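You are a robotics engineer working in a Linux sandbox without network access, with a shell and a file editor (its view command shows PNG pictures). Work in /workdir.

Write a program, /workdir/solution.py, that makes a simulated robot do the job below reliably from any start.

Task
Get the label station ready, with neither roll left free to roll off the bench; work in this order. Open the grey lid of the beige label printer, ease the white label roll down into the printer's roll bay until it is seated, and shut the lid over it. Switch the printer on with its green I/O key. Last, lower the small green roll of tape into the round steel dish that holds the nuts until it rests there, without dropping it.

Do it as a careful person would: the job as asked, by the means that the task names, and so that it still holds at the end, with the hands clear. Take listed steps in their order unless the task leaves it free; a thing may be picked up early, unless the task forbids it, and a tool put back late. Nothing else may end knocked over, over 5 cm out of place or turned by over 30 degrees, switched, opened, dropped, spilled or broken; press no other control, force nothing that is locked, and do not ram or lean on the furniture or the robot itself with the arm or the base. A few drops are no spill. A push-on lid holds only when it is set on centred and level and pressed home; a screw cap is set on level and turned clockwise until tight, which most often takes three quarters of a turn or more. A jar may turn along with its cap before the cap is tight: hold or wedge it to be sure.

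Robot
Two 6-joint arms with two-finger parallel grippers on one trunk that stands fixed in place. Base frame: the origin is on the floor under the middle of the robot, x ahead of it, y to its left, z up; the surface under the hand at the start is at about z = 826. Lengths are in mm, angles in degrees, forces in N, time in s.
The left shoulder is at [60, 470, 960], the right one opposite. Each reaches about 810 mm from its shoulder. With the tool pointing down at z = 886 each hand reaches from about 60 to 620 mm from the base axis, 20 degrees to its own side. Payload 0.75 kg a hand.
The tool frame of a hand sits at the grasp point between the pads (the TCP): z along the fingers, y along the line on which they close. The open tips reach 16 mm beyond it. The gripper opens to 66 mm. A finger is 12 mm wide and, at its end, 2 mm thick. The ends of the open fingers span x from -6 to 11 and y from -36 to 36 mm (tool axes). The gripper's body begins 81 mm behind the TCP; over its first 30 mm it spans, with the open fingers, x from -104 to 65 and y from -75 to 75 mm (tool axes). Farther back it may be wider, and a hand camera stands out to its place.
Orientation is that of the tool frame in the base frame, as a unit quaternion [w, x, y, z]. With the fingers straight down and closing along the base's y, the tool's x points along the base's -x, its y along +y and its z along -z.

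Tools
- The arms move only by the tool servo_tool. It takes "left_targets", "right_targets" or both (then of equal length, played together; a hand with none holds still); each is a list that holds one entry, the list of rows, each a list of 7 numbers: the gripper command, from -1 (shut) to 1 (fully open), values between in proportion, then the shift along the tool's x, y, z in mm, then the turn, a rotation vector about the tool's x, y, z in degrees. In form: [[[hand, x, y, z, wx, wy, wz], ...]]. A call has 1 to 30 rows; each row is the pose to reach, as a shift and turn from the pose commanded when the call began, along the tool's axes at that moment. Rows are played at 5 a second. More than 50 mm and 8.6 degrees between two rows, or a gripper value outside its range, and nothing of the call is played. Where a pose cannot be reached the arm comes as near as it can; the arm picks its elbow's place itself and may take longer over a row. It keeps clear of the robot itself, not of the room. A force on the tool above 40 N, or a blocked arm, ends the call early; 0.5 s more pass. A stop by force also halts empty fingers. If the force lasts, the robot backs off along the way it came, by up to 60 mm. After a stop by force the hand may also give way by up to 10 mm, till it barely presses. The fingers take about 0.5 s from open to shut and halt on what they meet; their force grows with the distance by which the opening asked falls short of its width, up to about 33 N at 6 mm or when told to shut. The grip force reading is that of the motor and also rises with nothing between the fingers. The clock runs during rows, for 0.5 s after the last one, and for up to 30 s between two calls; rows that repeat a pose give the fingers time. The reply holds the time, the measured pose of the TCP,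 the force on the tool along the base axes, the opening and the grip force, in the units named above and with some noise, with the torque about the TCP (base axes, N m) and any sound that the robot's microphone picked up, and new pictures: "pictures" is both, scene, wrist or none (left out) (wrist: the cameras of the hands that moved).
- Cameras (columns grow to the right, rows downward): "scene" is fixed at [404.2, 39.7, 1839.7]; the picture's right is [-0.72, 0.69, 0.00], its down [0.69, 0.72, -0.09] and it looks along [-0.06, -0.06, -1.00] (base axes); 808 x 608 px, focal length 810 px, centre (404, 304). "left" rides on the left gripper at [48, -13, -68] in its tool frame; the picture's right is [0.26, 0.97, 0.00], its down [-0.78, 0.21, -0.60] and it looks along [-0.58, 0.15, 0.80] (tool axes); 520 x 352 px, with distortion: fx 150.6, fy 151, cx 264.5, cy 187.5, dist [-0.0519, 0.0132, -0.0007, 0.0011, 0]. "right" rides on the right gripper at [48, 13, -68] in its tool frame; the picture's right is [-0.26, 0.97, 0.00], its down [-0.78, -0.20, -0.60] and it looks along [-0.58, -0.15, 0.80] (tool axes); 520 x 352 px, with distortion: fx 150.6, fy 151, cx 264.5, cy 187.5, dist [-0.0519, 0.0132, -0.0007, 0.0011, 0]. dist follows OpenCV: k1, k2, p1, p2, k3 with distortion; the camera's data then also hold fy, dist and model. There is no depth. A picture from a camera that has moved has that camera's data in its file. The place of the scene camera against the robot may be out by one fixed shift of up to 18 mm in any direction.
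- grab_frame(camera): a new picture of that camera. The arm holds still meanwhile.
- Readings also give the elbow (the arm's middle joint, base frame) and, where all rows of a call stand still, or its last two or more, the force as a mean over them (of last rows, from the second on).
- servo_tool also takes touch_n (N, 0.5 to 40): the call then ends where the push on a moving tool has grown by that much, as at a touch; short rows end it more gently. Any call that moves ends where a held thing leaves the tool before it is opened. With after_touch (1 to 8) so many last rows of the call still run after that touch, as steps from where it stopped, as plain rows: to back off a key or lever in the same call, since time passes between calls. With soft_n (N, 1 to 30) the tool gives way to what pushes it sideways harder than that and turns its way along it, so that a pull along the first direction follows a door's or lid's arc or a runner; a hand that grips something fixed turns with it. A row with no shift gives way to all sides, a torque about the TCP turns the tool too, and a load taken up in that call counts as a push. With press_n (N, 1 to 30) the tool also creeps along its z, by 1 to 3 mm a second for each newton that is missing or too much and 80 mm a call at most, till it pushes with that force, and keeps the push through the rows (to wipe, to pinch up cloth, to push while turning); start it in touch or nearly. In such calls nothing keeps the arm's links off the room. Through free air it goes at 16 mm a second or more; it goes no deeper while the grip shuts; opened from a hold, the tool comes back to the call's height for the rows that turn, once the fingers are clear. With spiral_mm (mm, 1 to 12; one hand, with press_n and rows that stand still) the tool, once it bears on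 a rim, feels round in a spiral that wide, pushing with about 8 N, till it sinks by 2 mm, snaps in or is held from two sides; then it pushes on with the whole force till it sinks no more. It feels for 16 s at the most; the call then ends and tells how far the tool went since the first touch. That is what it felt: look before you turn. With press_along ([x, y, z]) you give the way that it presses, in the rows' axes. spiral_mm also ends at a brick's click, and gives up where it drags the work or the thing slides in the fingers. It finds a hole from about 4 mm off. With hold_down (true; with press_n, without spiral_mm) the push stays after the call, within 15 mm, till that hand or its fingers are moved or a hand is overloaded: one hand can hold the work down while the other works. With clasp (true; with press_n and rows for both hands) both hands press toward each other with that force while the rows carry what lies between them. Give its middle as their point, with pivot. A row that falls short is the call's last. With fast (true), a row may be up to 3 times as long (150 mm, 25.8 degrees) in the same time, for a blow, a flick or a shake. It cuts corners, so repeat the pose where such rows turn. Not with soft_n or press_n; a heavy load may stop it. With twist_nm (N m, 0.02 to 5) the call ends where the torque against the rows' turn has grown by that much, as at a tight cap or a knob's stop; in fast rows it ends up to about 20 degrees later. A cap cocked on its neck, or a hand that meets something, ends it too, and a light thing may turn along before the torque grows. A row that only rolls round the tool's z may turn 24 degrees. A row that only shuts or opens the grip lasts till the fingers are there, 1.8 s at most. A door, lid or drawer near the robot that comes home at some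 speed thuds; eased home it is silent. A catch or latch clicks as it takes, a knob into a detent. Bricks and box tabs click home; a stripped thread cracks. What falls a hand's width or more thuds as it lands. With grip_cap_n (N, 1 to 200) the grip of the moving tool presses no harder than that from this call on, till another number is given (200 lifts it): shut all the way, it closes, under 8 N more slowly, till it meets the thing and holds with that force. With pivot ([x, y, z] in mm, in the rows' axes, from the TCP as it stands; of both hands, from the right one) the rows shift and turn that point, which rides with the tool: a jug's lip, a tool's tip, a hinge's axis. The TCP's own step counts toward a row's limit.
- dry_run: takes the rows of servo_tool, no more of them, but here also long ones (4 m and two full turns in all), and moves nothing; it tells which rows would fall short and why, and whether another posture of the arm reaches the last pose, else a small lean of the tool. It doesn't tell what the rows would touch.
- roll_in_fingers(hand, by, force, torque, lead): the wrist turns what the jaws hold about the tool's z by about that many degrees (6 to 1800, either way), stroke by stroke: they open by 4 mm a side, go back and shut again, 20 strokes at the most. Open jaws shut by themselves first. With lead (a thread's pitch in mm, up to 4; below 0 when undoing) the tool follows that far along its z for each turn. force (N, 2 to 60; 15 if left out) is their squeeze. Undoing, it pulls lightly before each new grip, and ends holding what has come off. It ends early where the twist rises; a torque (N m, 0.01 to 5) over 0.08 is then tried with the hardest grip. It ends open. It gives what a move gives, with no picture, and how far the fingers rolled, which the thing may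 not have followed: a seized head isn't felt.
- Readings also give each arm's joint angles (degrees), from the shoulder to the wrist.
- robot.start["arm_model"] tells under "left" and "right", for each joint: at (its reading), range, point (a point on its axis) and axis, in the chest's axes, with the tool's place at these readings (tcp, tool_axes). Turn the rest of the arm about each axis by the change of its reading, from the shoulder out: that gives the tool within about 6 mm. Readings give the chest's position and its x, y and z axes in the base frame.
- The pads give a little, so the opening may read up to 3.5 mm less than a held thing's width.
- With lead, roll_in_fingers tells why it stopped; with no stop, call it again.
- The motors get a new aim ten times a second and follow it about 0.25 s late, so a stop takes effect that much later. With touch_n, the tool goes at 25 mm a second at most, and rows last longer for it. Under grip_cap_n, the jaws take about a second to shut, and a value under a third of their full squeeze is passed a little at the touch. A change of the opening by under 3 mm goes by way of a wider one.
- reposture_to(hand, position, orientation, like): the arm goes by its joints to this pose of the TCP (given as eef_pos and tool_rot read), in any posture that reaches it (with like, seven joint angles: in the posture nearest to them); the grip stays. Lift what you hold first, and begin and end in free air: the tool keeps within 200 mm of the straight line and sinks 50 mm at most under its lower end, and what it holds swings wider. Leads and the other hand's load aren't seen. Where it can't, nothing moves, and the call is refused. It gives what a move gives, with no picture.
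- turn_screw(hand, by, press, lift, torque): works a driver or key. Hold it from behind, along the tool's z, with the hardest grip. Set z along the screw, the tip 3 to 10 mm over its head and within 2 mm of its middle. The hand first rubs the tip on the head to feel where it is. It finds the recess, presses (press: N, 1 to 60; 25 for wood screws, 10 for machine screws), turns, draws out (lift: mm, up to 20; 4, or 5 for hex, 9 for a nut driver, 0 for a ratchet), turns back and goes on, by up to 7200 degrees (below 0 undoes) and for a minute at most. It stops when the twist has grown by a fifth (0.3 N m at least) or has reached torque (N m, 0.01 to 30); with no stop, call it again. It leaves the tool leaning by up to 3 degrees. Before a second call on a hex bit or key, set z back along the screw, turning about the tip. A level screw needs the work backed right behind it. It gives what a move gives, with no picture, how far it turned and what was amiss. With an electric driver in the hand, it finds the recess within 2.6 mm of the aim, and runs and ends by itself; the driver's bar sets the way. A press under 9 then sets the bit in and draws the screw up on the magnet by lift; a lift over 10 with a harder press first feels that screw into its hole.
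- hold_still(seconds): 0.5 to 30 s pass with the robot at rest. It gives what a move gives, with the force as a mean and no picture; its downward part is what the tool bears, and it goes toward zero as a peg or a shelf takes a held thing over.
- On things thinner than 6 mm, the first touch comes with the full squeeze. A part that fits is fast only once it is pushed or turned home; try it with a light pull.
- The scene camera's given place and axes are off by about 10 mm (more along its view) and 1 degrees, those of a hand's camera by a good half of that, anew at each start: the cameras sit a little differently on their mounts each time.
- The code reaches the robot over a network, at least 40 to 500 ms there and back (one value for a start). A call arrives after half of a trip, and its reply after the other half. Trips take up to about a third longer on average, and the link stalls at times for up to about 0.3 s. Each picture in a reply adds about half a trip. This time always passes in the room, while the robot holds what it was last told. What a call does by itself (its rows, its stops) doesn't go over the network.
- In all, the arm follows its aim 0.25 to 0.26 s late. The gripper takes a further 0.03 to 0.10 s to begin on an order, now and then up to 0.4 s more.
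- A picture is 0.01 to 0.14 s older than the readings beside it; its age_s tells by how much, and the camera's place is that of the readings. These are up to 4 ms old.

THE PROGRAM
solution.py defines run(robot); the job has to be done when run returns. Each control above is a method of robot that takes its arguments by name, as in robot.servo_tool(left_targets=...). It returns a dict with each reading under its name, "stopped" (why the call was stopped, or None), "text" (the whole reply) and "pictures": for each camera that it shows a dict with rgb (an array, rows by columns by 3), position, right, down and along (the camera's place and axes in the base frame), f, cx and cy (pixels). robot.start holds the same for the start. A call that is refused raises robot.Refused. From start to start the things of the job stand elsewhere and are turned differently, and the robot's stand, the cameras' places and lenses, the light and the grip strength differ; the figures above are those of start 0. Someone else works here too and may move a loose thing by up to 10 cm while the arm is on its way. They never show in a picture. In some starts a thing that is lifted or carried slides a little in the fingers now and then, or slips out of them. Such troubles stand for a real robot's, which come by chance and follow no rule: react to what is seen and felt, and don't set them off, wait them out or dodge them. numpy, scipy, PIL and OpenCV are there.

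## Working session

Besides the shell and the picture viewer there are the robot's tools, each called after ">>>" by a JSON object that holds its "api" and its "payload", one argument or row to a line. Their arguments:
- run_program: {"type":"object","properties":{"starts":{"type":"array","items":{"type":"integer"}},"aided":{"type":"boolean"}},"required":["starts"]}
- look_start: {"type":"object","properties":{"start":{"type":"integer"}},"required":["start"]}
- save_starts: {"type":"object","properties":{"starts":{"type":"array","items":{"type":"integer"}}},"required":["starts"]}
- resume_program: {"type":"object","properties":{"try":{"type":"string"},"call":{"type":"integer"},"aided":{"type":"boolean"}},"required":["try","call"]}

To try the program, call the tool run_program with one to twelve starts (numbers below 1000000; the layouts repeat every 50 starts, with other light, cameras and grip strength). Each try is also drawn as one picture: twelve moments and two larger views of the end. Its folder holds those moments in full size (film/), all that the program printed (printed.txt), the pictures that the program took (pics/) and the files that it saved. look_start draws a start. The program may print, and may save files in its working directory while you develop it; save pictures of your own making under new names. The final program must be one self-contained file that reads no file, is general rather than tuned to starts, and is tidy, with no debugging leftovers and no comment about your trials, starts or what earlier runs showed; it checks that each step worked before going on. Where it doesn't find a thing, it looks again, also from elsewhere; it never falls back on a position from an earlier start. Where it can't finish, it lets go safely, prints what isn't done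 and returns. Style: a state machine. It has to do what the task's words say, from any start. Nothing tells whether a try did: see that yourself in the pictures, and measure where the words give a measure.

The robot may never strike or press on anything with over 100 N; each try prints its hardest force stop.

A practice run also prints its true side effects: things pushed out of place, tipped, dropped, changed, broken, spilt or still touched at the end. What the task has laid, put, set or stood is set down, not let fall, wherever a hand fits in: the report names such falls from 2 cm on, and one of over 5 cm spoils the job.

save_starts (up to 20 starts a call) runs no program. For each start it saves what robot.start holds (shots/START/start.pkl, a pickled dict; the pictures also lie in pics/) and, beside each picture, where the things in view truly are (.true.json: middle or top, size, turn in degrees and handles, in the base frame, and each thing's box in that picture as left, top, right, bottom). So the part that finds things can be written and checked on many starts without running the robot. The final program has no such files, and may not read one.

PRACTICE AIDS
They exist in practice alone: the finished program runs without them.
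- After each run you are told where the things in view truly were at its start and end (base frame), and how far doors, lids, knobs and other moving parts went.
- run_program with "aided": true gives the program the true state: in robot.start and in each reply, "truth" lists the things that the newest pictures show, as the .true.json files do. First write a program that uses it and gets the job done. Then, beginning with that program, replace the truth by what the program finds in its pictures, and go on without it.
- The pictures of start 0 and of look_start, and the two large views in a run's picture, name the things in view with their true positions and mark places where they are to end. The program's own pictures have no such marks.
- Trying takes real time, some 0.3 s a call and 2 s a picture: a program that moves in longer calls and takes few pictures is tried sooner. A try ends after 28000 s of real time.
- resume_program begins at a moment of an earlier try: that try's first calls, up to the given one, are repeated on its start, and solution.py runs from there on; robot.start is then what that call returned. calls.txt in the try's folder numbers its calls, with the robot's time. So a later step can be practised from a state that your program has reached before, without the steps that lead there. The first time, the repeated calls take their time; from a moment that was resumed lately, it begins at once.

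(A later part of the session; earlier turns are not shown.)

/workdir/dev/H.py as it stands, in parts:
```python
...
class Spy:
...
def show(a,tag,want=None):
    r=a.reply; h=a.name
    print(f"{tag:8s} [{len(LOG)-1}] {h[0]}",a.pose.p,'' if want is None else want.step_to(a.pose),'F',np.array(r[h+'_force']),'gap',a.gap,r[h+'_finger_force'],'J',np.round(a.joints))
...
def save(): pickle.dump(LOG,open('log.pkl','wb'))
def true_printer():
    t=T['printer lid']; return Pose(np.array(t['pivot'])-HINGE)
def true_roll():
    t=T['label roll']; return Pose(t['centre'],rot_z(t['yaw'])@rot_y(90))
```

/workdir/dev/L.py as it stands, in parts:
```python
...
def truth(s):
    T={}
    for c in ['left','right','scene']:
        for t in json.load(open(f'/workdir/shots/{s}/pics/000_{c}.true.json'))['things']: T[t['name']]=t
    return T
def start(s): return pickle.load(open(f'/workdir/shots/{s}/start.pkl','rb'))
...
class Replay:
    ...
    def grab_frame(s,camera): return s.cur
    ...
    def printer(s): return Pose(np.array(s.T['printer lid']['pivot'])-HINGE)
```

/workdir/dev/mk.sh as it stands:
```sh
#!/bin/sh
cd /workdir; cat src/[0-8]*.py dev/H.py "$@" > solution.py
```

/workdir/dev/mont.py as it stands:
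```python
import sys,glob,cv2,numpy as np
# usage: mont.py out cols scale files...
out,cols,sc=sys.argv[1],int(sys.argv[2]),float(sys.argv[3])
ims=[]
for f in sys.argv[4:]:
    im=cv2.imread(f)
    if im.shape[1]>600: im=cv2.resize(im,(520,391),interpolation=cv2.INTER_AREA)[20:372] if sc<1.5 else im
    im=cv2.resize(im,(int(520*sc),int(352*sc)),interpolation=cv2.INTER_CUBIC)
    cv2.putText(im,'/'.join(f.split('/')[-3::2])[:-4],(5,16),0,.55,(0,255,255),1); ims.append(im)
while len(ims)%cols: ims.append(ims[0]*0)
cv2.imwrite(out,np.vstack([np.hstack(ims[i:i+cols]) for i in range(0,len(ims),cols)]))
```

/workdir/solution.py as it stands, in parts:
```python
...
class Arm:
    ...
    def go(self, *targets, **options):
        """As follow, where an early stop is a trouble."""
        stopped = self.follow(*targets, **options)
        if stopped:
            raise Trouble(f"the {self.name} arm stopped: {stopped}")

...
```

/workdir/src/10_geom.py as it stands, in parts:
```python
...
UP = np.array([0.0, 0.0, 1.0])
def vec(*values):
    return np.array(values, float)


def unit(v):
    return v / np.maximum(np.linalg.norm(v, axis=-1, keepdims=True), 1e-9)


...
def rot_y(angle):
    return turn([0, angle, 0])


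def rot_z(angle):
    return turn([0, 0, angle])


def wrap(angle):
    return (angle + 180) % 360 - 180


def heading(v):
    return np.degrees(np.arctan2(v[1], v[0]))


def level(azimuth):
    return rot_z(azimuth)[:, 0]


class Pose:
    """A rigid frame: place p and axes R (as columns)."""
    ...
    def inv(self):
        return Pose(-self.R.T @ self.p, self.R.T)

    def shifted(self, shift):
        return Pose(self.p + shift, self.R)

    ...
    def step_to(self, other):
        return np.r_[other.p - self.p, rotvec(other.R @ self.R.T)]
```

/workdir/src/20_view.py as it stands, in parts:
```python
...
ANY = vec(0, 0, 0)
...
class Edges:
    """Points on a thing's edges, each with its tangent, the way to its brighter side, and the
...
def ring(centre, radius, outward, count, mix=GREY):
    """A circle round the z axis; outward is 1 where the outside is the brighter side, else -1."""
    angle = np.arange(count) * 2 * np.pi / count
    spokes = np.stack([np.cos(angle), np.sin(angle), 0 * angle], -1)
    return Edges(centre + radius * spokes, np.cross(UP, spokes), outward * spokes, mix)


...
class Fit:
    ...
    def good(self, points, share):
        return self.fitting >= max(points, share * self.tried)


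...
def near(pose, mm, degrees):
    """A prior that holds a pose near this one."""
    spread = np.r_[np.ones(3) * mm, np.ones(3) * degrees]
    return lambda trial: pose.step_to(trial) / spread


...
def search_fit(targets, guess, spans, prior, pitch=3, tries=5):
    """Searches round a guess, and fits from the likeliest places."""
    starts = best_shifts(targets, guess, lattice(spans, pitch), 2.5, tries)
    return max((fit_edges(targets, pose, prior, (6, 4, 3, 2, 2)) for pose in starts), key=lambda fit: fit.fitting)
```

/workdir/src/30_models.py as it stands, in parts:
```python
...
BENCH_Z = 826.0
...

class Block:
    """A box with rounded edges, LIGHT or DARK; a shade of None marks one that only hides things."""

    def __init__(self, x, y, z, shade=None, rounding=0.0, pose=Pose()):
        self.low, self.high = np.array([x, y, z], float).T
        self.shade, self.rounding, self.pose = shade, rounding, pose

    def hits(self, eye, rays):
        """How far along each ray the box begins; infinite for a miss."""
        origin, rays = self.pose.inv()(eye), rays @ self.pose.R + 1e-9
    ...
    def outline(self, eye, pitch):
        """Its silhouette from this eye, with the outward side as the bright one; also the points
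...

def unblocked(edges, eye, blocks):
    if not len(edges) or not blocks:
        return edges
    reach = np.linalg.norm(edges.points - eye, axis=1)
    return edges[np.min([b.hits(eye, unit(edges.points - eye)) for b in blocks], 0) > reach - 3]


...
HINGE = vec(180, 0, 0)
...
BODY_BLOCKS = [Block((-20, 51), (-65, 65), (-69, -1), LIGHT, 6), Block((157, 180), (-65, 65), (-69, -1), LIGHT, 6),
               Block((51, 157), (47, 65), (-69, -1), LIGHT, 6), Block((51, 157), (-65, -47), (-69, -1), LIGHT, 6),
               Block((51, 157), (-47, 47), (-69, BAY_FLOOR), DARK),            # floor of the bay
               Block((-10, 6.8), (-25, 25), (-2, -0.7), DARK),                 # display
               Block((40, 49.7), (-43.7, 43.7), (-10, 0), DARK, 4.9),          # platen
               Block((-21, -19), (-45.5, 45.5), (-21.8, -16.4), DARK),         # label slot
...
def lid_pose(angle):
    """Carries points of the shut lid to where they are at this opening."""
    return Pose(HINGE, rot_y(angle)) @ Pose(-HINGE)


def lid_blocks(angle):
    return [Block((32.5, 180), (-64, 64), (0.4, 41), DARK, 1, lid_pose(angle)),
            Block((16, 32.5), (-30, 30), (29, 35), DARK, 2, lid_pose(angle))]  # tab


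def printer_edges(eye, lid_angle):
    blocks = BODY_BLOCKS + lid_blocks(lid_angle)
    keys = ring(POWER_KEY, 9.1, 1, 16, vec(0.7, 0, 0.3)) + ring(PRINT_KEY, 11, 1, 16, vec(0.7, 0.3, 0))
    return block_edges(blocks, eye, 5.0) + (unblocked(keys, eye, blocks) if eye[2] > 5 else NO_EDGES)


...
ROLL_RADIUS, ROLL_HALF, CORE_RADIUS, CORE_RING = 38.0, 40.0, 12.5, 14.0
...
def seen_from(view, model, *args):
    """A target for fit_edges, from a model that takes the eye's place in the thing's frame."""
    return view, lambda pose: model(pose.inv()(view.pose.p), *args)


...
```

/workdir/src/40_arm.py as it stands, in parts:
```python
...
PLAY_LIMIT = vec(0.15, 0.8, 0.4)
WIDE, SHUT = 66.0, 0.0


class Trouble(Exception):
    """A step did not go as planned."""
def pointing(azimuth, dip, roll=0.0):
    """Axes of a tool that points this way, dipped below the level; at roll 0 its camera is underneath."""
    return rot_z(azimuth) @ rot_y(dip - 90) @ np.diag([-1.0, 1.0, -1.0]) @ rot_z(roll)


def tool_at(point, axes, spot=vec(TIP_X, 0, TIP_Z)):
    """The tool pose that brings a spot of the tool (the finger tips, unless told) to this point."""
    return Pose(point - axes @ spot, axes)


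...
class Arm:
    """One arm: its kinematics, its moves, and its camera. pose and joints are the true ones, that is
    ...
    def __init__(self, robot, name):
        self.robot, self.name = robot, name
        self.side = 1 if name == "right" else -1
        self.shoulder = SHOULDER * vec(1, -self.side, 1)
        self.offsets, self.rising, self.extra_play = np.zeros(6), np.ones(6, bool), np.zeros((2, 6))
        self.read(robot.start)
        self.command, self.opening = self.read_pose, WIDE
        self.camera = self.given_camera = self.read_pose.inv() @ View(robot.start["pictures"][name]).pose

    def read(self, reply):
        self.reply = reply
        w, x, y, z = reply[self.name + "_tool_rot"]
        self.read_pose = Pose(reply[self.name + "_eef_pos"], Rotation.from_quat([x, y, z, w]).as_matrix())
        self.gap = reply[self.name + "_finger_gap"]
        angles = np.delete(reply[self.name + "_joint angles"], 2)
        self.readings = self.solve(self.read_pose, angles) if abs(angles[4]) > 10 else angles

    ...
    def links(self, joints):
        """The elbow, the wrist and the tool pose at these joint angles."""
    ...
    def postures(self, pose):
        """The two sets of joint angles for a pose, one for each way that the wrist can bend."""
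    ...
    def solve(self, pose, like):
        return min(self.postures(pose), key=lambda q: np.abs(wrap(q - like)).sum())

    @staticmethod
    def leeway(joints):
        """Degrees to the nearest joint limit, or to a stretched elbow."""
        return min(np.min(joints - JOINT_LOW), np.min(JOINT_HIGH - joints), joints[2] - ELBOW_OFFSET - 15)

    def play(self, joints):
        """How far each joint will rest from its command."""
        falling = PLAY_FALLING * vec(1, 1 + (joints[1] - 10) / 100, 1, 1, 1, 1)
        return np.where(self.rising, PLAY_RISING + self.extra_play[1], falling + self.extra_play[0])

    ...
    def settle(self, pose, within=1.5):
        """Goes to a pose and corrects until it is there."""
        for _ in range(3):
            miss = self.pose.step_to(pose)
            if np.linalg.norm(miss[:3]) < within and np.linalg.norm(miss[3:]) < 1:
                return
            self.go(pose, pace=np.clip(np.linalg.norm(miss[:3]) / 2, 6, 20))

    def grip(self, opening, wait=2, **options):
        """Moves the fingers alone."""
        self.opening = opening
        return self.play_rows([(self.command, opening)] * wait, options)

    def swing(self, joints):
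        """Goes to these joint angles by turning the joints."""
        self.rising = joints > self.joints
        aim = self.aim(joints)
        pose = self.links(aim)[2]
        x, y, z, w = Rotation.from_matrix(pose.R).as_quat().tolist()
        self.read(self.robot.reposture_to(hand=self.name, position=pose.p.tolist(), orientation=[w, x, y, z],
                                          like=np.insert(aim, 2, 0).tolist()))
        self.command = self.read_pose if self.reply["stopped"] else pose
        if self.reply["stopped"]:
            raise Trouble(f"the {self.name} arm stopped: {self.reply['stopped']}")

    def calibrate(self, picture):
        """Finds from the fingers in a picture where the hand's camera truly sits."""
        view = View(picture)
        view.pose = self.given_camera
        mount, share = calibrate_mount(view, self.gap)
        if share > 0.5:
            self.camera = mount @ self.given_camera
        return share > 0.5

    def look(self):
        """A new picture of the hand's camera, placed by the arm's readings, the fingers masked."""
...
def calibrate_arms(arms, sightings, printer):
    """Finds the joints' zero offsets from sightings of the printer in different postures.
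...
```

```bash
cd /workdir && python3 - <<'E'
import re
s=open('src/30_models.py').read()
s=s.replace('''def unblocked(edges, eye, blocks):''','''class Drum:
    """A cylinder round the z axis of a pose."""

    def __init__(self, pose, radius, half):
        self.pose, self.radius, self.half = pose, radius, half

    def distance(self, points):
        local = self.pose.inv()(points)
        return np.hypot(np.maximum(np.hypot(local[..., 0], local[..., 1]) - self.radius, 0),
                        np.maximum(np.abs(local[..., 2]) - self.half, 0))

    def corners(self):
        return self.pose(np.vstack([ring(end * self.half * UP, self.radius, 1, 24).points for end in (-1, 1)]))


def unblocked(edges, eye, blocks):''')
s=s.replace('''class Block:
    """A box''','''def hand_spheres(side, gap):
    """Spheres (x, y, z, radius) that cover a hand, in its tool frame."""
    fingers = [(x, way * (gap / 2 + y), z, radius) for way in (-1, 1)
               for x, y, z, radius in ((3, 2, 11, 5), (2, 7, -5, 11), (1, 13, -28, 20), (2, 16, -55, 27))]
    rail = [(0, y, -92, 22) for y in (-57, -28, 0, 28, 57)]
    bracket = [(x, 0, -110, 30) for x in (-40, -68, -97)]
    motor = [(0, 0, z, 42) for z in (-130, -165, -200)]
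    return np.array(fingers + rail + bracket + motor + [(48, 13 * side, -82, 30)], float)


class Block:
    """A box''')
open('src/30_models.py','w').write(s)
s=open('src/40_arm.py').read()
s=s.replace('''        return min(self.postures(pose), key=lambda q: np.abs(wrap(q - like)).sum())
''','''        """The joint angles for a pose that lie nearest to these."""
        return like + min((wrap(q - like) for q in self.postures(pose)), key=lambda step: np.abs(step).sum())
''')
s=s.replace('''        self.command, self.opening = self.read_pose, WIDE
''','''        self.command, self.opening, self.load = self.read_pose, WIDE, NO_LOAD
        self.home = self.postures(Pose(HOME * vec(1, -self.side, 1), pointing(0, 90)))[0]
''')
s=s.replace('''WIDE, SHUT = 66.0, 0.0
''','''WIDE, SHUT = 66.0, 0.0
HOME = vec(250, 520, 1150)
NO_LOAD = np.zeros((0, 4))
''')
s=s.replace('''    def play(self, joints):''','''    def clearance(self, joints, gap, shapes):
        """The least distance from the forearm, the hand and its load to these shapes."""
        elbow, wrist, pose = self.links(joints)
        spheres = np.vstack([hand_spheres(self.side, gap), self.load])
        centres = np.vstack([pose(spheres[:, :3]), np.linspace(wrist, elbow, 6)])
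        radii = np.r_[spheres[:, 3], np.full(6, 48)]
        return min(np.min(shape.distance(centres) - radii) for shape in shapes)

    def margin(self, path, joints, shapes):
        """How far a path of (pose, gap), begun at these joints, stays from the joints' limits, from a
        straight wrist (both in degrees) and from the shapes (mm), whichever is least."""
        least = np.inf
        for pose, gap in path:
            joints = self.solve(pose, joints)
            least = min(least, 2 * self.leeway(joints), abs(joints[4]) - 8)
            if least < 0:
                break
            least = min(least, self.clearance(joints, gap, shapes))
        return least

    def rate(self, path, shapes):
        """The wider margin of the two ways to begin a path, and the joints for that beginning."""
        rated = [(self.margin(path, joints, shapes), joints) for joints in self.postures(path[0][0])]
        return max(rated, key=lambda r: min(r[0], 15) - 1e-3 * np.abs(r[1] - self.joints).sum())

    def route(self, goal, shapes):
        """Joint angles to pass through on a clear way to the goal."""
        ends = [self.joints, goal]
        room = [self.clearance(q, self.opening, shapes) for q in ends]

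        def clear(a, b):
            for q in np.linspace(a, b, int(np.abs(b - a).max() / 3) + 2):
                needed = min([25] + [r - 3 + np.abs(q - end).max() for r, end in zip(room, ends)])
                if self.leeway(q) < 0 or self.clearance(q, self.opening, shapes) < needed:
                    return False
            return True

        def drawn_in(q, way):
            pose = self.links(q)[2]
            return self.solve(pose.shifted(way * (UP - 0.5 * level(heading(pose.p - self.shoulder)))), q)

        routes = [[]]
        for way in (60, 130, 220):
            first, last = (drawn_in(q, way) for q in ends)
            routes += [[first], [last], [first, last], [first, self.home, last]]
        for route in routes:
            if all(clear(a, b) for a, b in zip([ends[0]] + route, route + [goal])):
                return route + [goal]
        raise Trouble(f"the {self.name} arm has no clear way")

    def play(self, joints):''')
s=s.replace('''        self.read(self.robot.reposture_to(hand=self.name, position=pose.p.tolist(), orientation=[w, x, y, z],
                                          like=np.insert(aim, 2, 0).tolist()))
''','''        try:
            self.read(self.robot.reposture_to(hand=self.name, position=pose.p.tolist(), orientation=[w, x, y, z],
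                                              like=np.insert(aim, 2, 0).tolist()))
        except self.robot.Refused as refusal:
            if np.abs(joints - self.joints).max() < 30:
                raise Trouble(f"the {self.name} arm refused: {refusal}") from refusal
            self.swing((self.joints + joints) / 2)
            return self.swing(joints)
''')
s=s.replace('''    def calibrate(self, picture):''','''    def travel(self, goal, shapes):
        for joints in self.route(goal, shapes):
            self.swing(joints)

    def calibrate(self, picture):''')
open('src/40_arm.py','w').write(s)
E
cat > src/50_world.py <<'E'

# ---------------------------------------------------------------- what stands on the bench

TAPE_RADIUS, TAPE_HOLE, TAPE_HALF = 31.0, 16.0, 9.5
DISH_RADIUS, DISH_RIM_Z, NUT_TOP_Z = 75.0, 868.0, 848.0
BENCH = Block((-3000, 3000), (-3000, 3000), (0, BENCH_Z))


class World:
    """The things as last seen; None for one that has not been found or does not lie on the bench."""

    def __init__(self):
        self.printer = self.roll = self.tape = self.dish = None
        self.lid_angle = 0.0

    def shapes(self, *without):
        """What the arms have to keep clear of."""
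        if self.printer is None:
            return [Block((-3000, 3000), (-3000, 3000), (0, BENCH_Z + 200))]
        at = self.printer
        groups = {
            "bench": [BENCH],
            "printer": [Block((-20, 180), (-65, 65), (-77, 0), pose=at), Block((-56, 0), (-45, 45), (-77, -23), pose=at)],
            "lid": [Block(*zip(b.low, b.high), pose=at @ b.pose) for b in lid_blocks(self.lid_angle)],
            "behind": [Block((222, 900), (-900, 900), (-77, 110), pose=at)],
            "left corner": [Block((205, 900), (165, 900), (-77, 700), pose=at)],
            "right end": [Block((-130, 900), (-900, -428), (-77, 0), pose=at)],
            "dish": [Drum(self.dish, DISH_RADIUS, DISH_RIM_Z - self.dish.p[2])] if self.dish else [],
            "roll": [Drum(self.roll, ROLL_RADIUS, ROLL_HALF)] if self.roll else [],
            "tape": [Drum(self.tape, TAPE_RADIUS, TAPE_HALF)] if self.tape else []}
        return [shape for name, group in groups.items() if name not in without for shape in group]
E
cat > src/60_paths.py <<'E'

# ---------------------------------------------------------------- paths of the hands


def camera_on(arm, target, axes, distance):
    """The tool pose with these axes whose camera has a target at this distance, just over the fingers."""
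    return tool_at(target - distance * axes @ unit(vec(-0.15, 0, 1)), axes, arm.camera.p)


def vantage_points(arm, target, shapes):
    """Joint angles from which the hand's camera sees a target, each as unlike the ones before as can be."""
    poses = [camera_on(arm, target, pointing(arm.side * azimuth, dip, roll), distance)
             for azimuth in (10, 45, 80) for dip in (35, 55, 75) for roll in (-90, -30, 30, 90) for distance in (170, 210)]
    choice = [q for pose in poses for q in arm.postures(pose)
              if arm.margin([(pose, WIDE)], q, [BENCH]) > 12 and arm.clearance(q, WIDE, shapes) > 45]
    taken = []
    while choice:
        unlike = [min(np.abs(q - other).clip(0, 100).sum() for other in taken) if taken else -np.abs(q - arm.joints).sum()
                  for q in choice]
        taken.append(choice.pop(int(np.argmax(unlike))))
        yield taken[-1]


def round_tab(printer, angle, bulge, back=0.0):
    """The left hand with a finger on either side of the lid's tab, and its opening. The hand swings out
    by bulge in the middle of the arc; back draws it off the tab."""
    lid = printer @ lid_pose(angle)
    z = printer.R @ pointing(-50 - bulge * np.sin(np.pi * max(angle, 0) / 105), 18 + 0.1 * angle)[:, 2]
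    y = unit(np.cross(z, lid.R[:, 0]))
    tips = lid([24.5, 6 - 0.05 * angle, 32 + 0.05 * angle])
    return tool_at(tips - back * z, np.column_stack([np.cross(y, z), y, z])), 24 + 0.36 * angle
E
cat > dev/t1.py <<'E'
exec(open('dev/L.py').read())
import time
class Rb: 
    def __init__(s,k): s.start=start(k)
def world(s):
    T=truth(s); w=World(); w.printer=Pose(np.array(T['printer lid']['pivot'])-HINGE)
    t=T['label roll']; w.roll=Pose(t['centre'],rot_z(t['yaw'])@rot_y(90)); w.tape=Pose(T['insulating tape']['centre']); w.dish=Pose(T['parts dish']['top']); return w
if __name__=='__main__':
  for s in (0,1,2,6,9,11,12,17):
    rb=Rb(s); L,R=Arm(rb,'left'),Arm(rb,'right'); w=world(s)
    for a in (L,R):
        t=time.time(); a.readings=a.home; out=[]
        for q,_ in zip(vantage_points(a,w.printer([10,0,0]),w.shapes()),range(4)):
            out.append(len(a.route(q,w.shapes()))); a.readings=q
        print(s,a.name,out,round(time.time()-t,1),end=' | ')
    print(w.printer.p)
    for b in (-20,-10,0,10,20,30):
        path=[round_tab(w.printer,0,b,60)]+[round_tab(w.printer,t,b) for t in range(0,97,6)]+[round_tab(w.printer,96,b,60)]
        m=[L.margin(path,q,w.shapes('lid','printer')) for q in L.postures(path[0][0])]
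        print('   ',b,np.round(m),end='')
    print()
E
python3 dev/t1.py
```

```text
0 left [1, 1, 1, 1] 0.1 | 0 right [1, 1, 1, 1] 0.1 | [405.  45. 903.]
    -20 [ -2. -22.]    -10 [-2. -0.]    0 [-2. -0.]    10 [-2. -2.]    20 [-2. -9.]    30 [ -2. -15.]
1 left [1, 1, 1, 1] 0.1 | 1 right [1, 1, 1, 1] 0.1 | [305. 145. 903.]
    -20 [-8. -1.]    -10 [-8. -1.]    0 [-8.  4.]    10 [-8. -2.]    20 [-8. -9.]    30 [ -8. -15.]
2 left [1, 4, 2, 1] 0.2 | 2 right [1, 1, 1, 1] 0.1 | [355.  95. 903.]
    -20 [ -6. -34.]    -10 [-6. -3.]    0 [-6.  2.]    10 [-6. -2.]    20 [-6. -9.]    30 [ -6. -15.]
6 left [1, 1, 1, 1] 0.1 | 6 right [1, 1, 1, 1] 0.1 | [355. 145. 903.]
    -20 [-1. -0.]    -10 [-2. -1.]    0 [-25.   6.]    10 [-12.  -2.]    20 [-23.  -9.]    30 [ -4. -15.]
9 left [1, 1, 1, 1] 0.1 | 9 right [1, 1, 1, 1] 0.1 | [355.  45. 903.]
    -20 [  7. -26.]    -10 [  0. -26.]    0 [-1. -0.]    10 [-4. -2.]    20 [-16.  -9.]    30 [-27. -15.]
11 left [1, 1, 1, 1] 0.1 | 11 right [1, 1, 1, 1] 0.1 | [405.  95. 903.]
    -20 [ -1. -30.]    -10 [-2. -0.]    0 [-46.   5.]    10 [-26.  -2.]    20 [-6. -9.]    30 [-16. -15.]
12 left [1, 1, 1, 1] 0.1 | 12 right [1, 1, 1, 1] 0.1 | [405. 145. 903.]
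    -20 [-11.  -1.]    -10 [-0. -0.]    0 [-6.  6.]    10 [-23.  -2.]    20 [-4. -9.]    30 [-12. -15.]
17 left [1, 1, 1, 1] 0.1 | 17 right [1, 1, 1, 1] 0.1 | [305.  95. 903.]
    -20 [  2. -45.]    -10 [-1. -1.]    0 [-2. -0.]    10 [-12.  -2.]    20 [-8. -9.]    30 [-19. -15.]
```

```bash
cd /workdir && cat > dev/t2.py <<'E'
__name__='x'
exec(open('dev/t1.py').read())
for s in (0,2,17):
    rb=Rb(s); L=Arm(rb,'left'); w=world(s); print(w.printer.p)
    for b in (0,15):
        path=[round_tab(w.printer,0,b,60)]+[round_tab(w.printer,t,b) for t in range(0,97,12)]+[round_tab(w.printer,96,b,60)]
        q=L.postures(path[0][0])[1]
        for p,g in path:
            q=L.solve(p,q); cl=[L.clearance(q,g,[sh]) for sh in w.shapes('lid','printer')]
            print(b,np.round(q),round(L.leeway(q)),np.round(cl[:3]))
E
python3 dev/t2.py
```

```text
[405.  45. 903.]
0 [  48.    8.  131.   -4.  -32. -102.] 47 [ 86. 228. 212.]
0 [  48.   19.  119.   -3.  -30. -102.] 51 [ 67. 191. 182.]
0 [ 47.  15. 116.  -7. -22. -85.] 55 [101. 182. 176.]
0 [ 45.  13. 110. -19. -14. -59.] 57 [135. 161. 165.]
0 [ 43.  13. 104. -52.  -8. -11.] 57 [167. 136. 153.]
0 [  40.   15.   95. -105.   -9.   57.] 55 [185. 111. 125.]
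0 [  38.   19.   86. -130.  -14.   95.] 45 [197.  86.  90.]
0 [  35.   24.   76. -140.  -20.  118.] 35 [205.  64.  60.]
0 [  33.   31.   64. -145.  -27.  135.] 30 [208.  48.  38.]
0 [  31.   39.   51. -149.  -33.  149.] 25 [204.  35.  31.]
0 [  29.   26.   68. -143.  -31.  142.] 32 [232.  63.   6.]
15 [  48.    8.  131.   -4.  -32. -102.] 47 [ 86. 228. 212.]
15 [  48.   19.  119.   -3.  -30. -102.] 51 [ 67. 191. 182.]
15 [ 44.  15. 115. -27. -23. -68.] 55 [101. 176. 166.]
15 [ 40.  14. 109. -59. -22. -24.] 56 [135. 156. 148.]
15 [ 37.  15. 100. -86. -25.  15.] 55 [167. 135. 128.]
15 [  34.   18.   91. -103.  -29.   45.] 52 [186. 110. 105.]
15 [  32.   23.   81. -114.  -33.   71.] 47 [198.  85.  72.]
15 [  31.   28.   70. -124.  -35.   95.] 42 [205.  63.  46.]
15 [  30.   34.   60. -133.  -36.  120.] 33 [207.  48.  33.]
15 [  30.   40.   49. -143.  -37.  143.] 22 [204.  35.  30.]
15 [  28.   28.   65. -137.  -35.  135.] 38 [232.  63.  -5.]
[355.  95. 903.]
0 [  49.   -2.  146.   -2.  -36. -103.] 32 [ 86. 228. 212.]
0 [  49.   10.  135.   -2.  -37. -104.] 43 [ 67. 191. 182.]
0 [ 48.   5. 131.  -5. -27. -87.] 47 [101. 182. 176.]
0 [ 45.   2. 126. -14. -18. -64.] 52 [135. 161. 165.]
0 [ 43.   2. 120. -36. -12. -27.] 58 [167. 136. 153.]
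0 [ 40.   3. 112. -76. -10.  27.] 66 [185. 111. 125.]
0 [  37.    7.  104. -107.  -13.   72.] 63 [197.  86.  90.]
0 [  34.   11.   96. -122.  -17.   99.] 53 [205.  64.  60.]
0 [  31.   17.   87. -129.  -22.  117.] 46 [208.  48.  38.]
0 [  29.   23.   78. -134.  -26.  132.] 41 [204.  35.  31.]
0 [  27.   12.   89. -131.  -27.  128.] 44 [232.  63.   6.]
15 [  49.   -2.  146.   -2.  -36. -103.] 32 [ 86. 228. 212.]
15 [  49.   10.  135.   -2.  -37. -104.] 43 [ 67. 191. 182.]
15 [ 44.   5. 131. -23. -28. -72.] 47 [101. 176. 166.]
15 [ 39.   3. 125. -52. -25. -33.] 53 [135. 156. 148.]
15 [ 35.   4. 117. -77. -27.   4.] 61 [167. 135. 128.]
15 [ 32.   6. 108. -94. -30.  34.] 64 [186. 110. 105.]
15 [  30.   10.   99. -104.  -33.   58.] 60 [198.  85.  72.]
15 [  29.   14.   91. -113.  -33.   82.] 56 [205.  63.  46.]
15 [  28.   19.   83. -120.  -32.  104.] 51 [207.  48.  33.]
15 [  28.   24.   76. -129.  -30.  125.] 46 [204.  35.  30.]
15 [  25.   14.   87. -126.  -33.  122.] 49 [232.  63.  -5.]
[305.  95. 903.]
0 [  60.   -7.  152.   15.  -38. -114.] 26 [ 86. 228. 212.]
0 [  58.    6.  141.   11.  -39. -111.] 37 [ 67. 191. 182.]
0 [ 56.  -0. 138.  11. -29. -99.] 40 [101. 182. 176.]
0 [ 53.  -3. 133.   8. -19. -83.] 45 [135. 161. 165.]
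0 [ 49.  -4. 127.  -3. -11. -57.] 51 [167. 136. 153.]
0 [ 45.  -3. 120. -46.  -6.  -1.] 58 [185. 111. 125.]
0 [  42.   -0.  113. -102.   -8.   69.] 65 [197.  86.  90.]
0 [  38.    4.  105. -121.  -12.   99.] 54 [205.  64.  60.]
0 [  35.    9.   98. -127.  -17.  116.] 48 [208.  48.  38.]
0 [  33.   15.   91. -130.  -20.  129.] 45 [204.  35.  31.]
0 [  30.    4.  100. -130.  -23.  128.] 45 [232.  63.   6.]
15 [  60.   -7.  152.   15.  -38. -114.] 26 [ 86. 228. 212.]
15 [  58.    6.  141.   11.  -39. -111.] 37 [ 67. 191. 182.]
15 [ 52.  -0. 138.  -7. -29. -84.] 40 [101. 176. 166.]
15 [ 46.  -3. 132. -37. -23. -45.] 46 [135. 156. 148.]
15 [ 41.  -3. 125. -68. -23.  -3.] 53 [167. 135. 128.]
15 [ 37.  -1. 117. -88. -26.  29.] 61 [186. 110. 105.]
15 [  34.    3.  109. -100.  -28.   55.] 67 [198.  85.  72.]
15 [  32.    7.  102. -109.  -29.   78.] 63 [205.  63.  46.]
15 [  31.   11.   95. -116.  -28.  100.] 59 [207.  48.  33.]
15 [  31.   16.   89. -125.  -25.  121.] 50 [204.  35.  30.]
15 [  28.    5.   98. -124.  -28.  120.] 51 [232.  63.  -5.]
```

```bash
cd /workdir && ls runs/009_start0 runs/009_start0/film runs/008_start7 | head -80; ls pics
```

```text
runs/008_start7:
calls.txt
film
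film.png
log.pkl
pics
printed.txt
solution.py

runs/009_start0:
calls.txt
film
film.png
log.pkl
pics
printed.txt
solution.py
v005_printer.jpg
v010_printer.jpg
v015_printer.jpg
v017_printer.jpg
v019_printer.jpg
v021_printer.jpg
v023_printer.jpg
v025_printer.jpg
v027_printer.jpg
v029_printer.jpg

runs/009_start0/film:
00_0s.png
01_5s.png
02_12s.png
03_17s.png
04_24s.png
05_30s.png
06_43s.png
07_49s.png
08_55s.png
09_60s.png
10_72s.png
11_75s.png
```

```bash
cd /workdir && ls runs/009_start0/pics | grep png | head -40 | tr '\n' ' '; python3 dev/mont.py dev/c.jpg 3 1.0 runs/009_start0/pics/005_left.png runs/009_start0/pics/015_left.png runs/009_start0/pics/021_left.png runs/009_start0/pics/025_left.png runs/009_start0/pics/029_left.png runs/009_start0/film/07_49s.png
```

```text
000_left.png 000_right.png 000_scene.png 004_scene.png 006_left.png 012_left.png 018_left.png 020_left.png 023_left.png 025_left.png 028_left.png 030_left.png 032_left.png 035_left.png 038_left.png 041_left.png 044_left.png 048_left.png 051_left.png 055_left.png 058_left.png 062_left.png 066_left.png 069_left.png 073_left.png 075_left.png [ WARN:0@0.008] global loadsave.cpp:275 findDecoder imread_('runs/009_start0/pics/005_left.png'): can't open/read file: check file path/integrity
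Traceback (most recent call last):
  File "/workdir/dev/mont.py", line 7, in <module>
    if im.shape[1]>600: im=cv2.resize(im,(520,391),interpolation=cv2.INTER_AREA)[20:372] if sc<1.5 else im
       ^^^^^^^^
AttributeError: 'NoneType' object has no attribute 'shape'
```

```bash
cd /workdir && P=runs/009_start0/pics; python3 dev/mont.py dev/c.jpg 3 1.0 $P/006_left.png $P/018_left.png $P/028_left.png $P/035_left.png $P/041_left.png runs/009_start0/film/07_49s.png
```

```text
(no output)
```

View /workdir/dev/c.jpg

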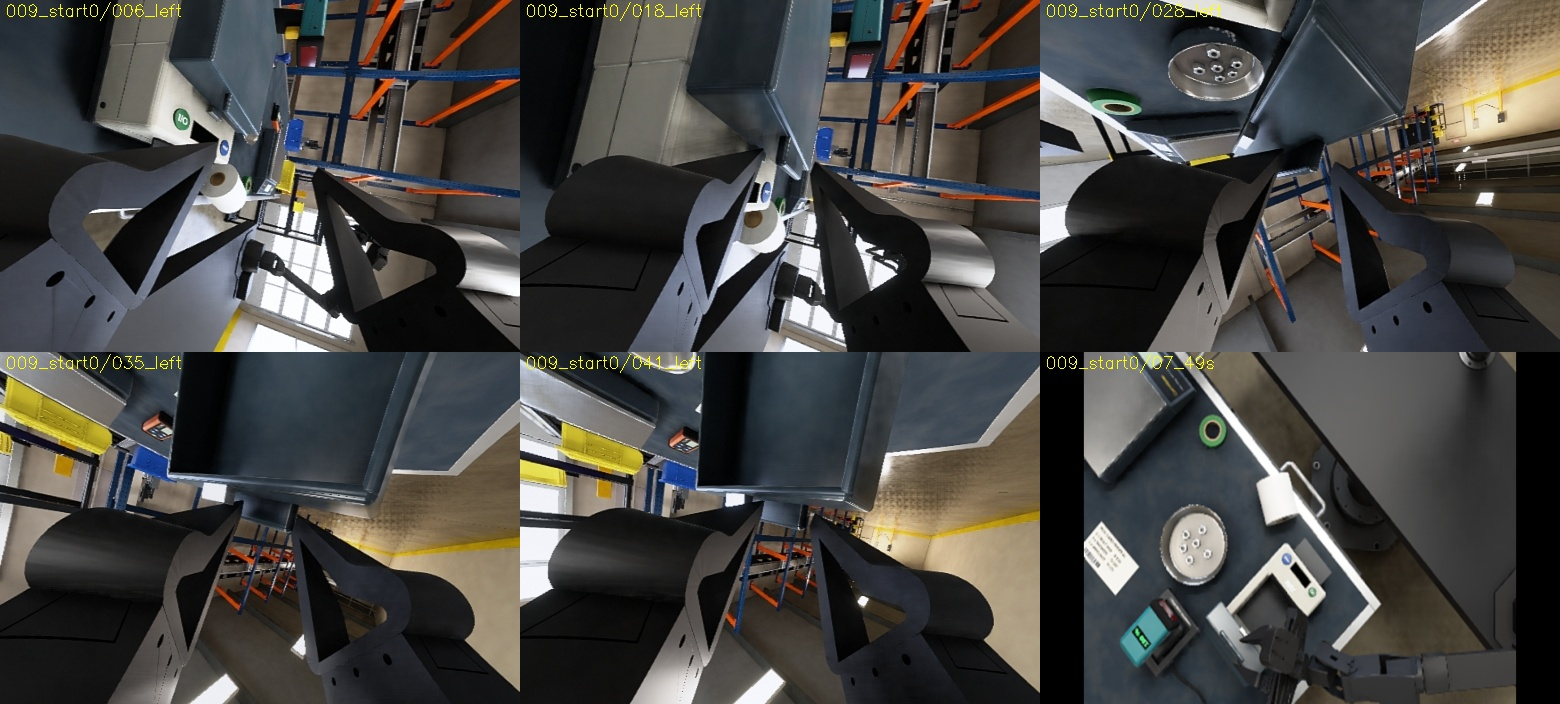

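```bash
cd /workdir && python3 - <<'E'
s=open('src/60_paths.py').read()
i=s.index('def round_tab')
s=s[:i]+'''def round_tab(printer, angle, bulge, off=0.0):
    """The left hand with a finger on either side of the lid's tab, and its opening. The hand swings out
    by bulge in the middle of the arc; off (0 to 1 and more) draws it away from the tab."""
    lid = printer @ lid_pose(angle)
    z = printer.R @ pointing(-50 - bulge * np.sin(np.pi * max(angle, 0) / 105), 18 + 0.1 * angle)[:, 2]
    y = unit(np.cross(z, lid.R[:, 0]))
    tips = lid([24.5 - 25 * off, 6 - 0.05 * angle, 32 + 0.04 * angle]) - 25 * off * z
    return tool_at(tips, np.column_stack([np.cross(y, z), y, z])), 22 + 0.37 * max(angle, 0)


def lid_arc(printer, start, end, bulge, pitch=3):
    return [round_tab(printer, angle, bulge) for angle in np.linspace(start, end, int(abs(end - start) / pitch) + 2)]
'''
open('src/60_paths.py','w').write(s)
s=open('src/30_models.py').read()
s=s.replace('''def printer_edges(eye, lid_angle):''','''def lid_outline(eye, angle):
    """The outline of the lid and its tab, against whatever lies behind them."""
    blocks = lid_blocks(angle)
    edges = blocks[0].outline(eye, 5.0)[0] + blocks[1].outline(eye, 3.0)[0]
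    return unblocked(Edges(edges.points, edges.tangents, edges.bright, ANY), eye, blocks + BODY_BLOCKS)


def printer_edges(eye, lid_angle):''')
open('src/30_models.py','w').write(s)
E
cat > src/70_job.py <<'E'

# ---------------------------------------------------------------- the job

LID_OPEN = 94.0


class Job:
    def __init__(self, robot):
        self.robot, self.world = robot, World()
        self.left, self.right = self.arms = [Arm(robot, name) for name in ("left", "right")]
        for arm in self.arms:
            arm.calibrate(robot.start["pictures"][arm.name])

    def park(self, arm):
        if np.abs(arm.joints - arm.home).max() > 8:
            arm.travel(arm.home, self.world.shapes())

    def choose(self, plans, shapes, enough=12):
        """The plan with the best margin for its cost. A plan is (cost, arm, path, key)."""
        best = None
        for cost, arm, path, key in sorted(plans, key=lambda plan: plan[0]):
            if best and enough - cost <= best[0]:
                break
            margin, joints = arm.rate(path, shapes)
            if margin > 2 and (not best or min(margin, enough) - cost > best[0]):
                best = min(margin, enough) - cost, joints, key
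        if not best:
            raise Trouble("no hand can get there")
        return best[1:]

    def calibrate(self):
        world, sightings = self.world, []
        for arm in self.arms:
            found = 0
            for _, joints in zip(range(8), vantage_points(arm, world.printer([10, 0, 0]), world.shapes())):
                arm.travel(joints, world.shapes())
                view = arm.look()
                span = 21 if found > 1 else 45
                fit = search_fit([seen_from(view, printer_edges, world.lid_angle)], world.printer, (span,) * 3,
                                 near(world.printer, span, 4), pitch=3 if found > 1 else 4)
                if fit.good(60, 0.6):
                    sightings.append((arm, arm.readings, arm.pose.inv() @ fit.pose, fit.firmness))
                    world.printer, misfits = calibrate_arms(self.arms, sightings, world.printer)
                    found += 1
                if found == 4:
                    break
            self.park(arm)
        return misfits

    def see_printer(self, arm, span=9):
        """The printer's pose as this arm has it just now."""
        known = self.world.printer
        fit = search_fit([seen_from(arm.look(), printer_edges, self.world.lid_angle)], known, (span,) * 3,
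                         near(known, 2, 0.4), tries=2)
        return fit.pose if fit.good(30, 0.5) else known

    def plan_lid(self, start, end):
        printer = self.world.printer
        plans = [(abs(bulge - 12) / 5, self.left, [round_tab(printer, start, bulge, 1.3)] + lid_arc(printer, start, end, bulge, 8)
                  + [round_tab(printer, end, bulge, 1.3)], bulge) for bulge in range(-20, 35, 4)]
        return self.choose(plans, self.world.shapes("lid", "printer"))
E
cat > dev/e10.py <<'E'
def setup(robot,noise=15):
    job=Job(robot); w=job.world; rng=np.random.default_rng(1)
    for a in job.arms: job.park(a)
    robot.grab_frame(camera='scene')
    w.printer=true_printer().shifted(rng.normal(0,noise,3)*[1,1,.3]); w.roll=true_roll(); w.tape=Pose(T['insulating tape']['centre']); w.dish=Pose(T['parts dish']['top'])
    m=job.calibrate(); print('misfits',m,'printer err',true_printer().step_to(w.printer),'offs',job.left.offsets,job.right.offsets)
    return job
def lid(): return T['printer lid']['now']
def run(robot):
  robot=Spy(robot)
  try:
    job=setup(robot); w=job.world; L=job.left
    q,b=job.plan_lid(0,LID_OPEN); print('bulge',b)
    L.grip(22,wait=1); L.travel(q,w.shapes()); p=round_tab(w.printer,0,b,1.3); L.settle(p[0]); show(L,'pre',p[0])
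    P=job.see_printer(L); print('local',w.printer.step_to(P))
    L.go(round_tab(P,0,b),pace=8); L.settle(round_tab(P,0,b)[0]); show(L,'in',round_tab(P,0,b)[0]); L.look()
    for a0,a1 in ((0,15),(15,50),(50,LID_OPEN)):
        L.go(*lid_arc(P,a0,a1,b)[1:],pace=12,free=False); L.look(); show(L,f'lid {lid()}',round_tab(P,a1,b)[0])
    L.go(round_tab(P,LID_OPEN,b,1.3),pace=12); robot.hold_still(seconds=2); L.look(); print('open',lid()); robot.grab_frame(camera='scene')
    th=lid()
    L.go(round_tab(P,th,b),pace=10); L.look(); print('recaged',lid())
    for a0,a1 in ((th,70),(70,50),(50,35),(35,15),(15,3),(3,0),(0,-3),(-3,-6),(-6,-9)):
        L.go(*lid_arc(P,a0,a1,b)[1:],pace=12,free=False); L.look(); show(L,f'lid {lid()}',round_tab(P,a1,b)[0])
    L.go(round_tab(P,0,b),round_tab(P,0,b,1.3),pace=12); L.look(); print('shut',lid())
  finally: save()
E
dev/mk.sh dev/e10.py; python3 -c "import solution"
```

```text
(no output)
```

>>> {"api": "run_program", "payload": {
  "starts": [0],
  "aided": true
}}

```text
start 0: the program crashed; ended at 78 s after 47 calls; force stops 0; side effects: printer lid is still touched; picture: runs/011_start0/film.png
truly, at the start (base frame, mm): printer lid middle [507.0, 45.0, 928.0], turned to -0.0 degrees (shut 0.0, open 105.0); label roll middle [345.0, -96.0, 864.0], turned -116.0 degrees; printer power key middle [405.0, 85.0, 901.0], slid to -0.0 (shut 0.0, open 2.0); insulating tape middle [364.0, -301.0, 835.0], turned 36.0 degrees; parts dish top [540.0, -160.0, 840.0], turned -90.0 degrees; print key middle [405.0, 5.0, 901.0], slid to -0.0 (shut 0.0, open 2.0); label printer middle [467.0, 45.0, 864.0], turned -90.0 degrees; nut middle [510.0, -172.0, 844.0], turned 25.0 degrees; nut middle [538.0, -163.0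, 844.0], turned 2.0 degrees; nut middle [532.0, -130.0, 844.0], turned -21.0 degrees; nut middle [544.0, -191.0, 844.0], turned -90.0 degrees; steel parts dish middle [540.0, -160.0, 847.0], turned -90.0 degrees; nut middle [566.0, -176.0, 844.0], turned -67.0 degrees; nut middle [570.0, -149.0, 844.0], turned -44.0 degrees
truly, at the end (base frame, mm): printer lid middle [515.0, 45.0, 945.0], turned to 12.5 degrees (shut 0.0, open 105.0); label roll middle [345.0, -96.0, 864.0], turned -116.0 degrees; printer's roll bay top [508.0, 45.0, 838.0], turned -90.0 degrees; printer power key middle [405.0, 84.0, 901.0], slid to -0.0 (shut 0.0, open 2.0); insulating tape middle [364.0, -301.0, 835.0], turned 36.0 degrees; parts dish top [540.0, -160.0, 840.0], turned -90.0 degrees; print key middle [405.0, 4.0, 901.0], slid to -0.0 (shut 0.0, open 2.0); label printer middle [467.0, 45.0, 864.0], turned -90.0 degrees; label printer cord middle [609.0, 137.0, 836.0]; nut middle [532.0, -130.0, 844.0], turned -21.0 degrees; nut middle [510.0, -172.0, 844.0], turned 25.0 degrees; nut middle [538.0, -163.0, 844.0], turned 2.0 degrees; steel parts dish middle [540.0, -160.0, 847.0], turned -90.0 degrees; nut middle [570.0, -149.0, 844.0], turned -44.0 degrees; nut middle [566.0, -176.0, 844.0], turned -67.0 degrees; barcode scanner middle [688.0, -90.0, 922.0], turned -90.0 degrees
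truly, parts that move: printer lid turns from 0 (shut) to 105 (open) degrees: -0 at the start, -0 to 88.3 on the way, 12.5 at the end; printer power key slides from 0 (shut) to 2 (open) mm: -0 at the start, -0 to -0 on the way, -0 at the end; print key slides from 0 (shut) to 2 (open) mm: -0 at the start, -0 to -0 on the way, -0 at the end; scale power key slides from 0 (shut) to 2 (open) mm: -0 at the start, -0 to -0 on the way, -0 at the end; tare key slides from 0 (shut) to 2 (open) mm: -0 at the start, -0 to -0 on the way, -0 at the end; scanner trigger slides from 0 (shut) to 4 (open) mm: -0 at the start, -0 to -0 on the way, -0 at the end; left bench drawer slides from 0 (shut) to 360 (open) mm: 0 at the start, 0 to 0 on the way, 0 at the end
misfits [0.8 0.9 1.3 0.3 1.  1.  0.8 1.2] printer err [ 1.8 -0.7 -3.   0.   0.  -0.9] offs [ 0.7  0.4  0.2 -1.6 -1.6  2.1] [-1.3  0.  -0.2  2.2  1.1  0.1]
bulge 8
pre      [25] l [367.9  84.6 946.5] [0.2 0.3 0.3 0.2 0.2 0.1] F [ 2.7 -3.4  4.8] gap 21.5 0.1 J [  52.   11.  130.    2.  -33. -106.]
local [-0.9 -2.1 -1.8  0.2 -0.2 -0.3]
in       [27] l [419.5  57.7 934.1] [ 0.7  0.2 -0.3  0.5  0.3  0.3] F [-11.4   9.8   3.9] gap 21.5 0.0 J [  48.   20.  118.   -6.  -30. -101.]
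lid 11.3 [30] l [433.1  57.5 971.2] [-0.1  0.9 -4.3  0.8  0.4 -0. ] F [ -1.4   0.4 -11.4] gap 27.8 0.7 J [ 44.  16. 114. -27. -21. -64.]
lid 43.8 [32] l [ 502.4   52.  1045. ] [-0.6 -1.6 -2.5  0.4  0.3 -0.6] F [-14.2   8.5   0.6] gap 41.6 0.3 J [  37.   19.   91. -105.  -22.   53.]
lid 88.3 [34] l [ 622.9   49.3 1061.1] [-1.9  0.9 -0.2 -0.1  0.5  0.1] F [-23.3  11.1  -2.2] gap 56.8 0.3 J [  31.   39.   51. -144.  -35.  142.]
open 87.6
recaged 87.8
lid 72.2 [42] l [ 555.    47.9 1068.8] [-2.4 -3.4  3.  -0.4 -0.1 -0.1] F [ 19.8 -12.6   1.6] gap 47.3 0.0 J [  34.   26.   74. -126.  -27.   98.]
lid 56.4 [44] l [ 503.1   52.3 1049.5] [ 0.1 -1.2  1.9  0.1 -0.2  0.1] F [ 18.2 -10.1  -1.8] gap 41.4 0.0 J [  37.   18.   91. -105.  -21.   53.]
lid 41.6 [46] l [ 468.7   54.5 1024.7] [ 0.8 -0.5  2.6 -0.2 -0.4  0.2] F [ 13.6 -10.5   0.4] gap 36.3 8.2 J [ 40.  15. 102. -74. -17.   4.]
   [47] t78 stopped in row 7 (left hand): the held thing left the tool; the commanded pose is now the measured one
Traceback (most recent call last):
  File "solution.py", line 962, in run
    L.go(*lid_arc(P,a0,a1,b)[1:],pace=12,free=False); L.look(); show(L,f'lid {lid()}',round_tab(P,a1,b)[0])
    ~~~~^^^^^^^^^^^^^^^^^^^^^^^^^^^^^^^^^^^^^^^^^^^^
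  File "solution.py", line 697, in go
    raise Trouble(f"the {self.name} arm stopped: {stopped}")
<run_path>.Trouble: the left arm stopped: stopped in row 7 (left hand): the held thing left the tool; the commanded pose is now the measured one
```

```bash
cd /workdir && P=runs/011_start0/pics; ls $P | grep png | tr '\n' ' '; cat > dev/zm.py <<'E'
import sys,cv2,numpy as np
# usage: zm.py cols scale x0 y0 x1 y1 files... -> dev/c.jpg (brightened crops)
cols,sc=int(sys.argv[1]),float(sys.argv[2]); x0,y0,x1,y1=map(int,sys.argv[3:7]); ims=[]
for f in sys.argv[7:]:
    im=cv2.imread(f)[y0:y1,x0:x1]; im=(255*(im/255.)**.65).astype(np.uint8)
    im=cv2.resize(im,None,fx=sc,fy=sc,interpolation=cv2.INTER_CUBIC); cv2.putText(im,'/'.join(f.split('/')[-3::2])[:-4],(5,16),0,.5,(0,255,255),1); ims.append(im)
while len(ims)%cols: ims.append(ims[0]*0)
cv2.imwrite('/workdir/dev/c.jpg',np.vstack([np.hstack(ims[i:i+cols]) for i in range(0,len(ims),cols)]))
E
python3 dev/zm.py 4 2 170 60 360 240 $(ls $P/*_left.png | tail -9 | grep -v -e 037); tail -8 runs/011_start0/calls.txt | cut -c1-150
```

```text
000_left.png 000_right.png 000_scene.png 003_scene.png 005_left.png 008_left.png 011_left.png 013_left.png 017_right.png 020_right.png 023_right.png 025_right.png 033_left.png 035_left.png 038_left.png 040_left.png 043_left.png 046_left.png 047_scene.png 049_left.png 051_left.png 054_left.png 056_left.png 40 69.4 s grab_frame
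41 71.3 s servo_tool
42 71.3 s grab_frame
43 73.3 s servo_tool
44 73.4 s grab_frame
45 75.3 s servo_tool
46 75.4 s grab_frame
47 77.5 s servo_tool
```

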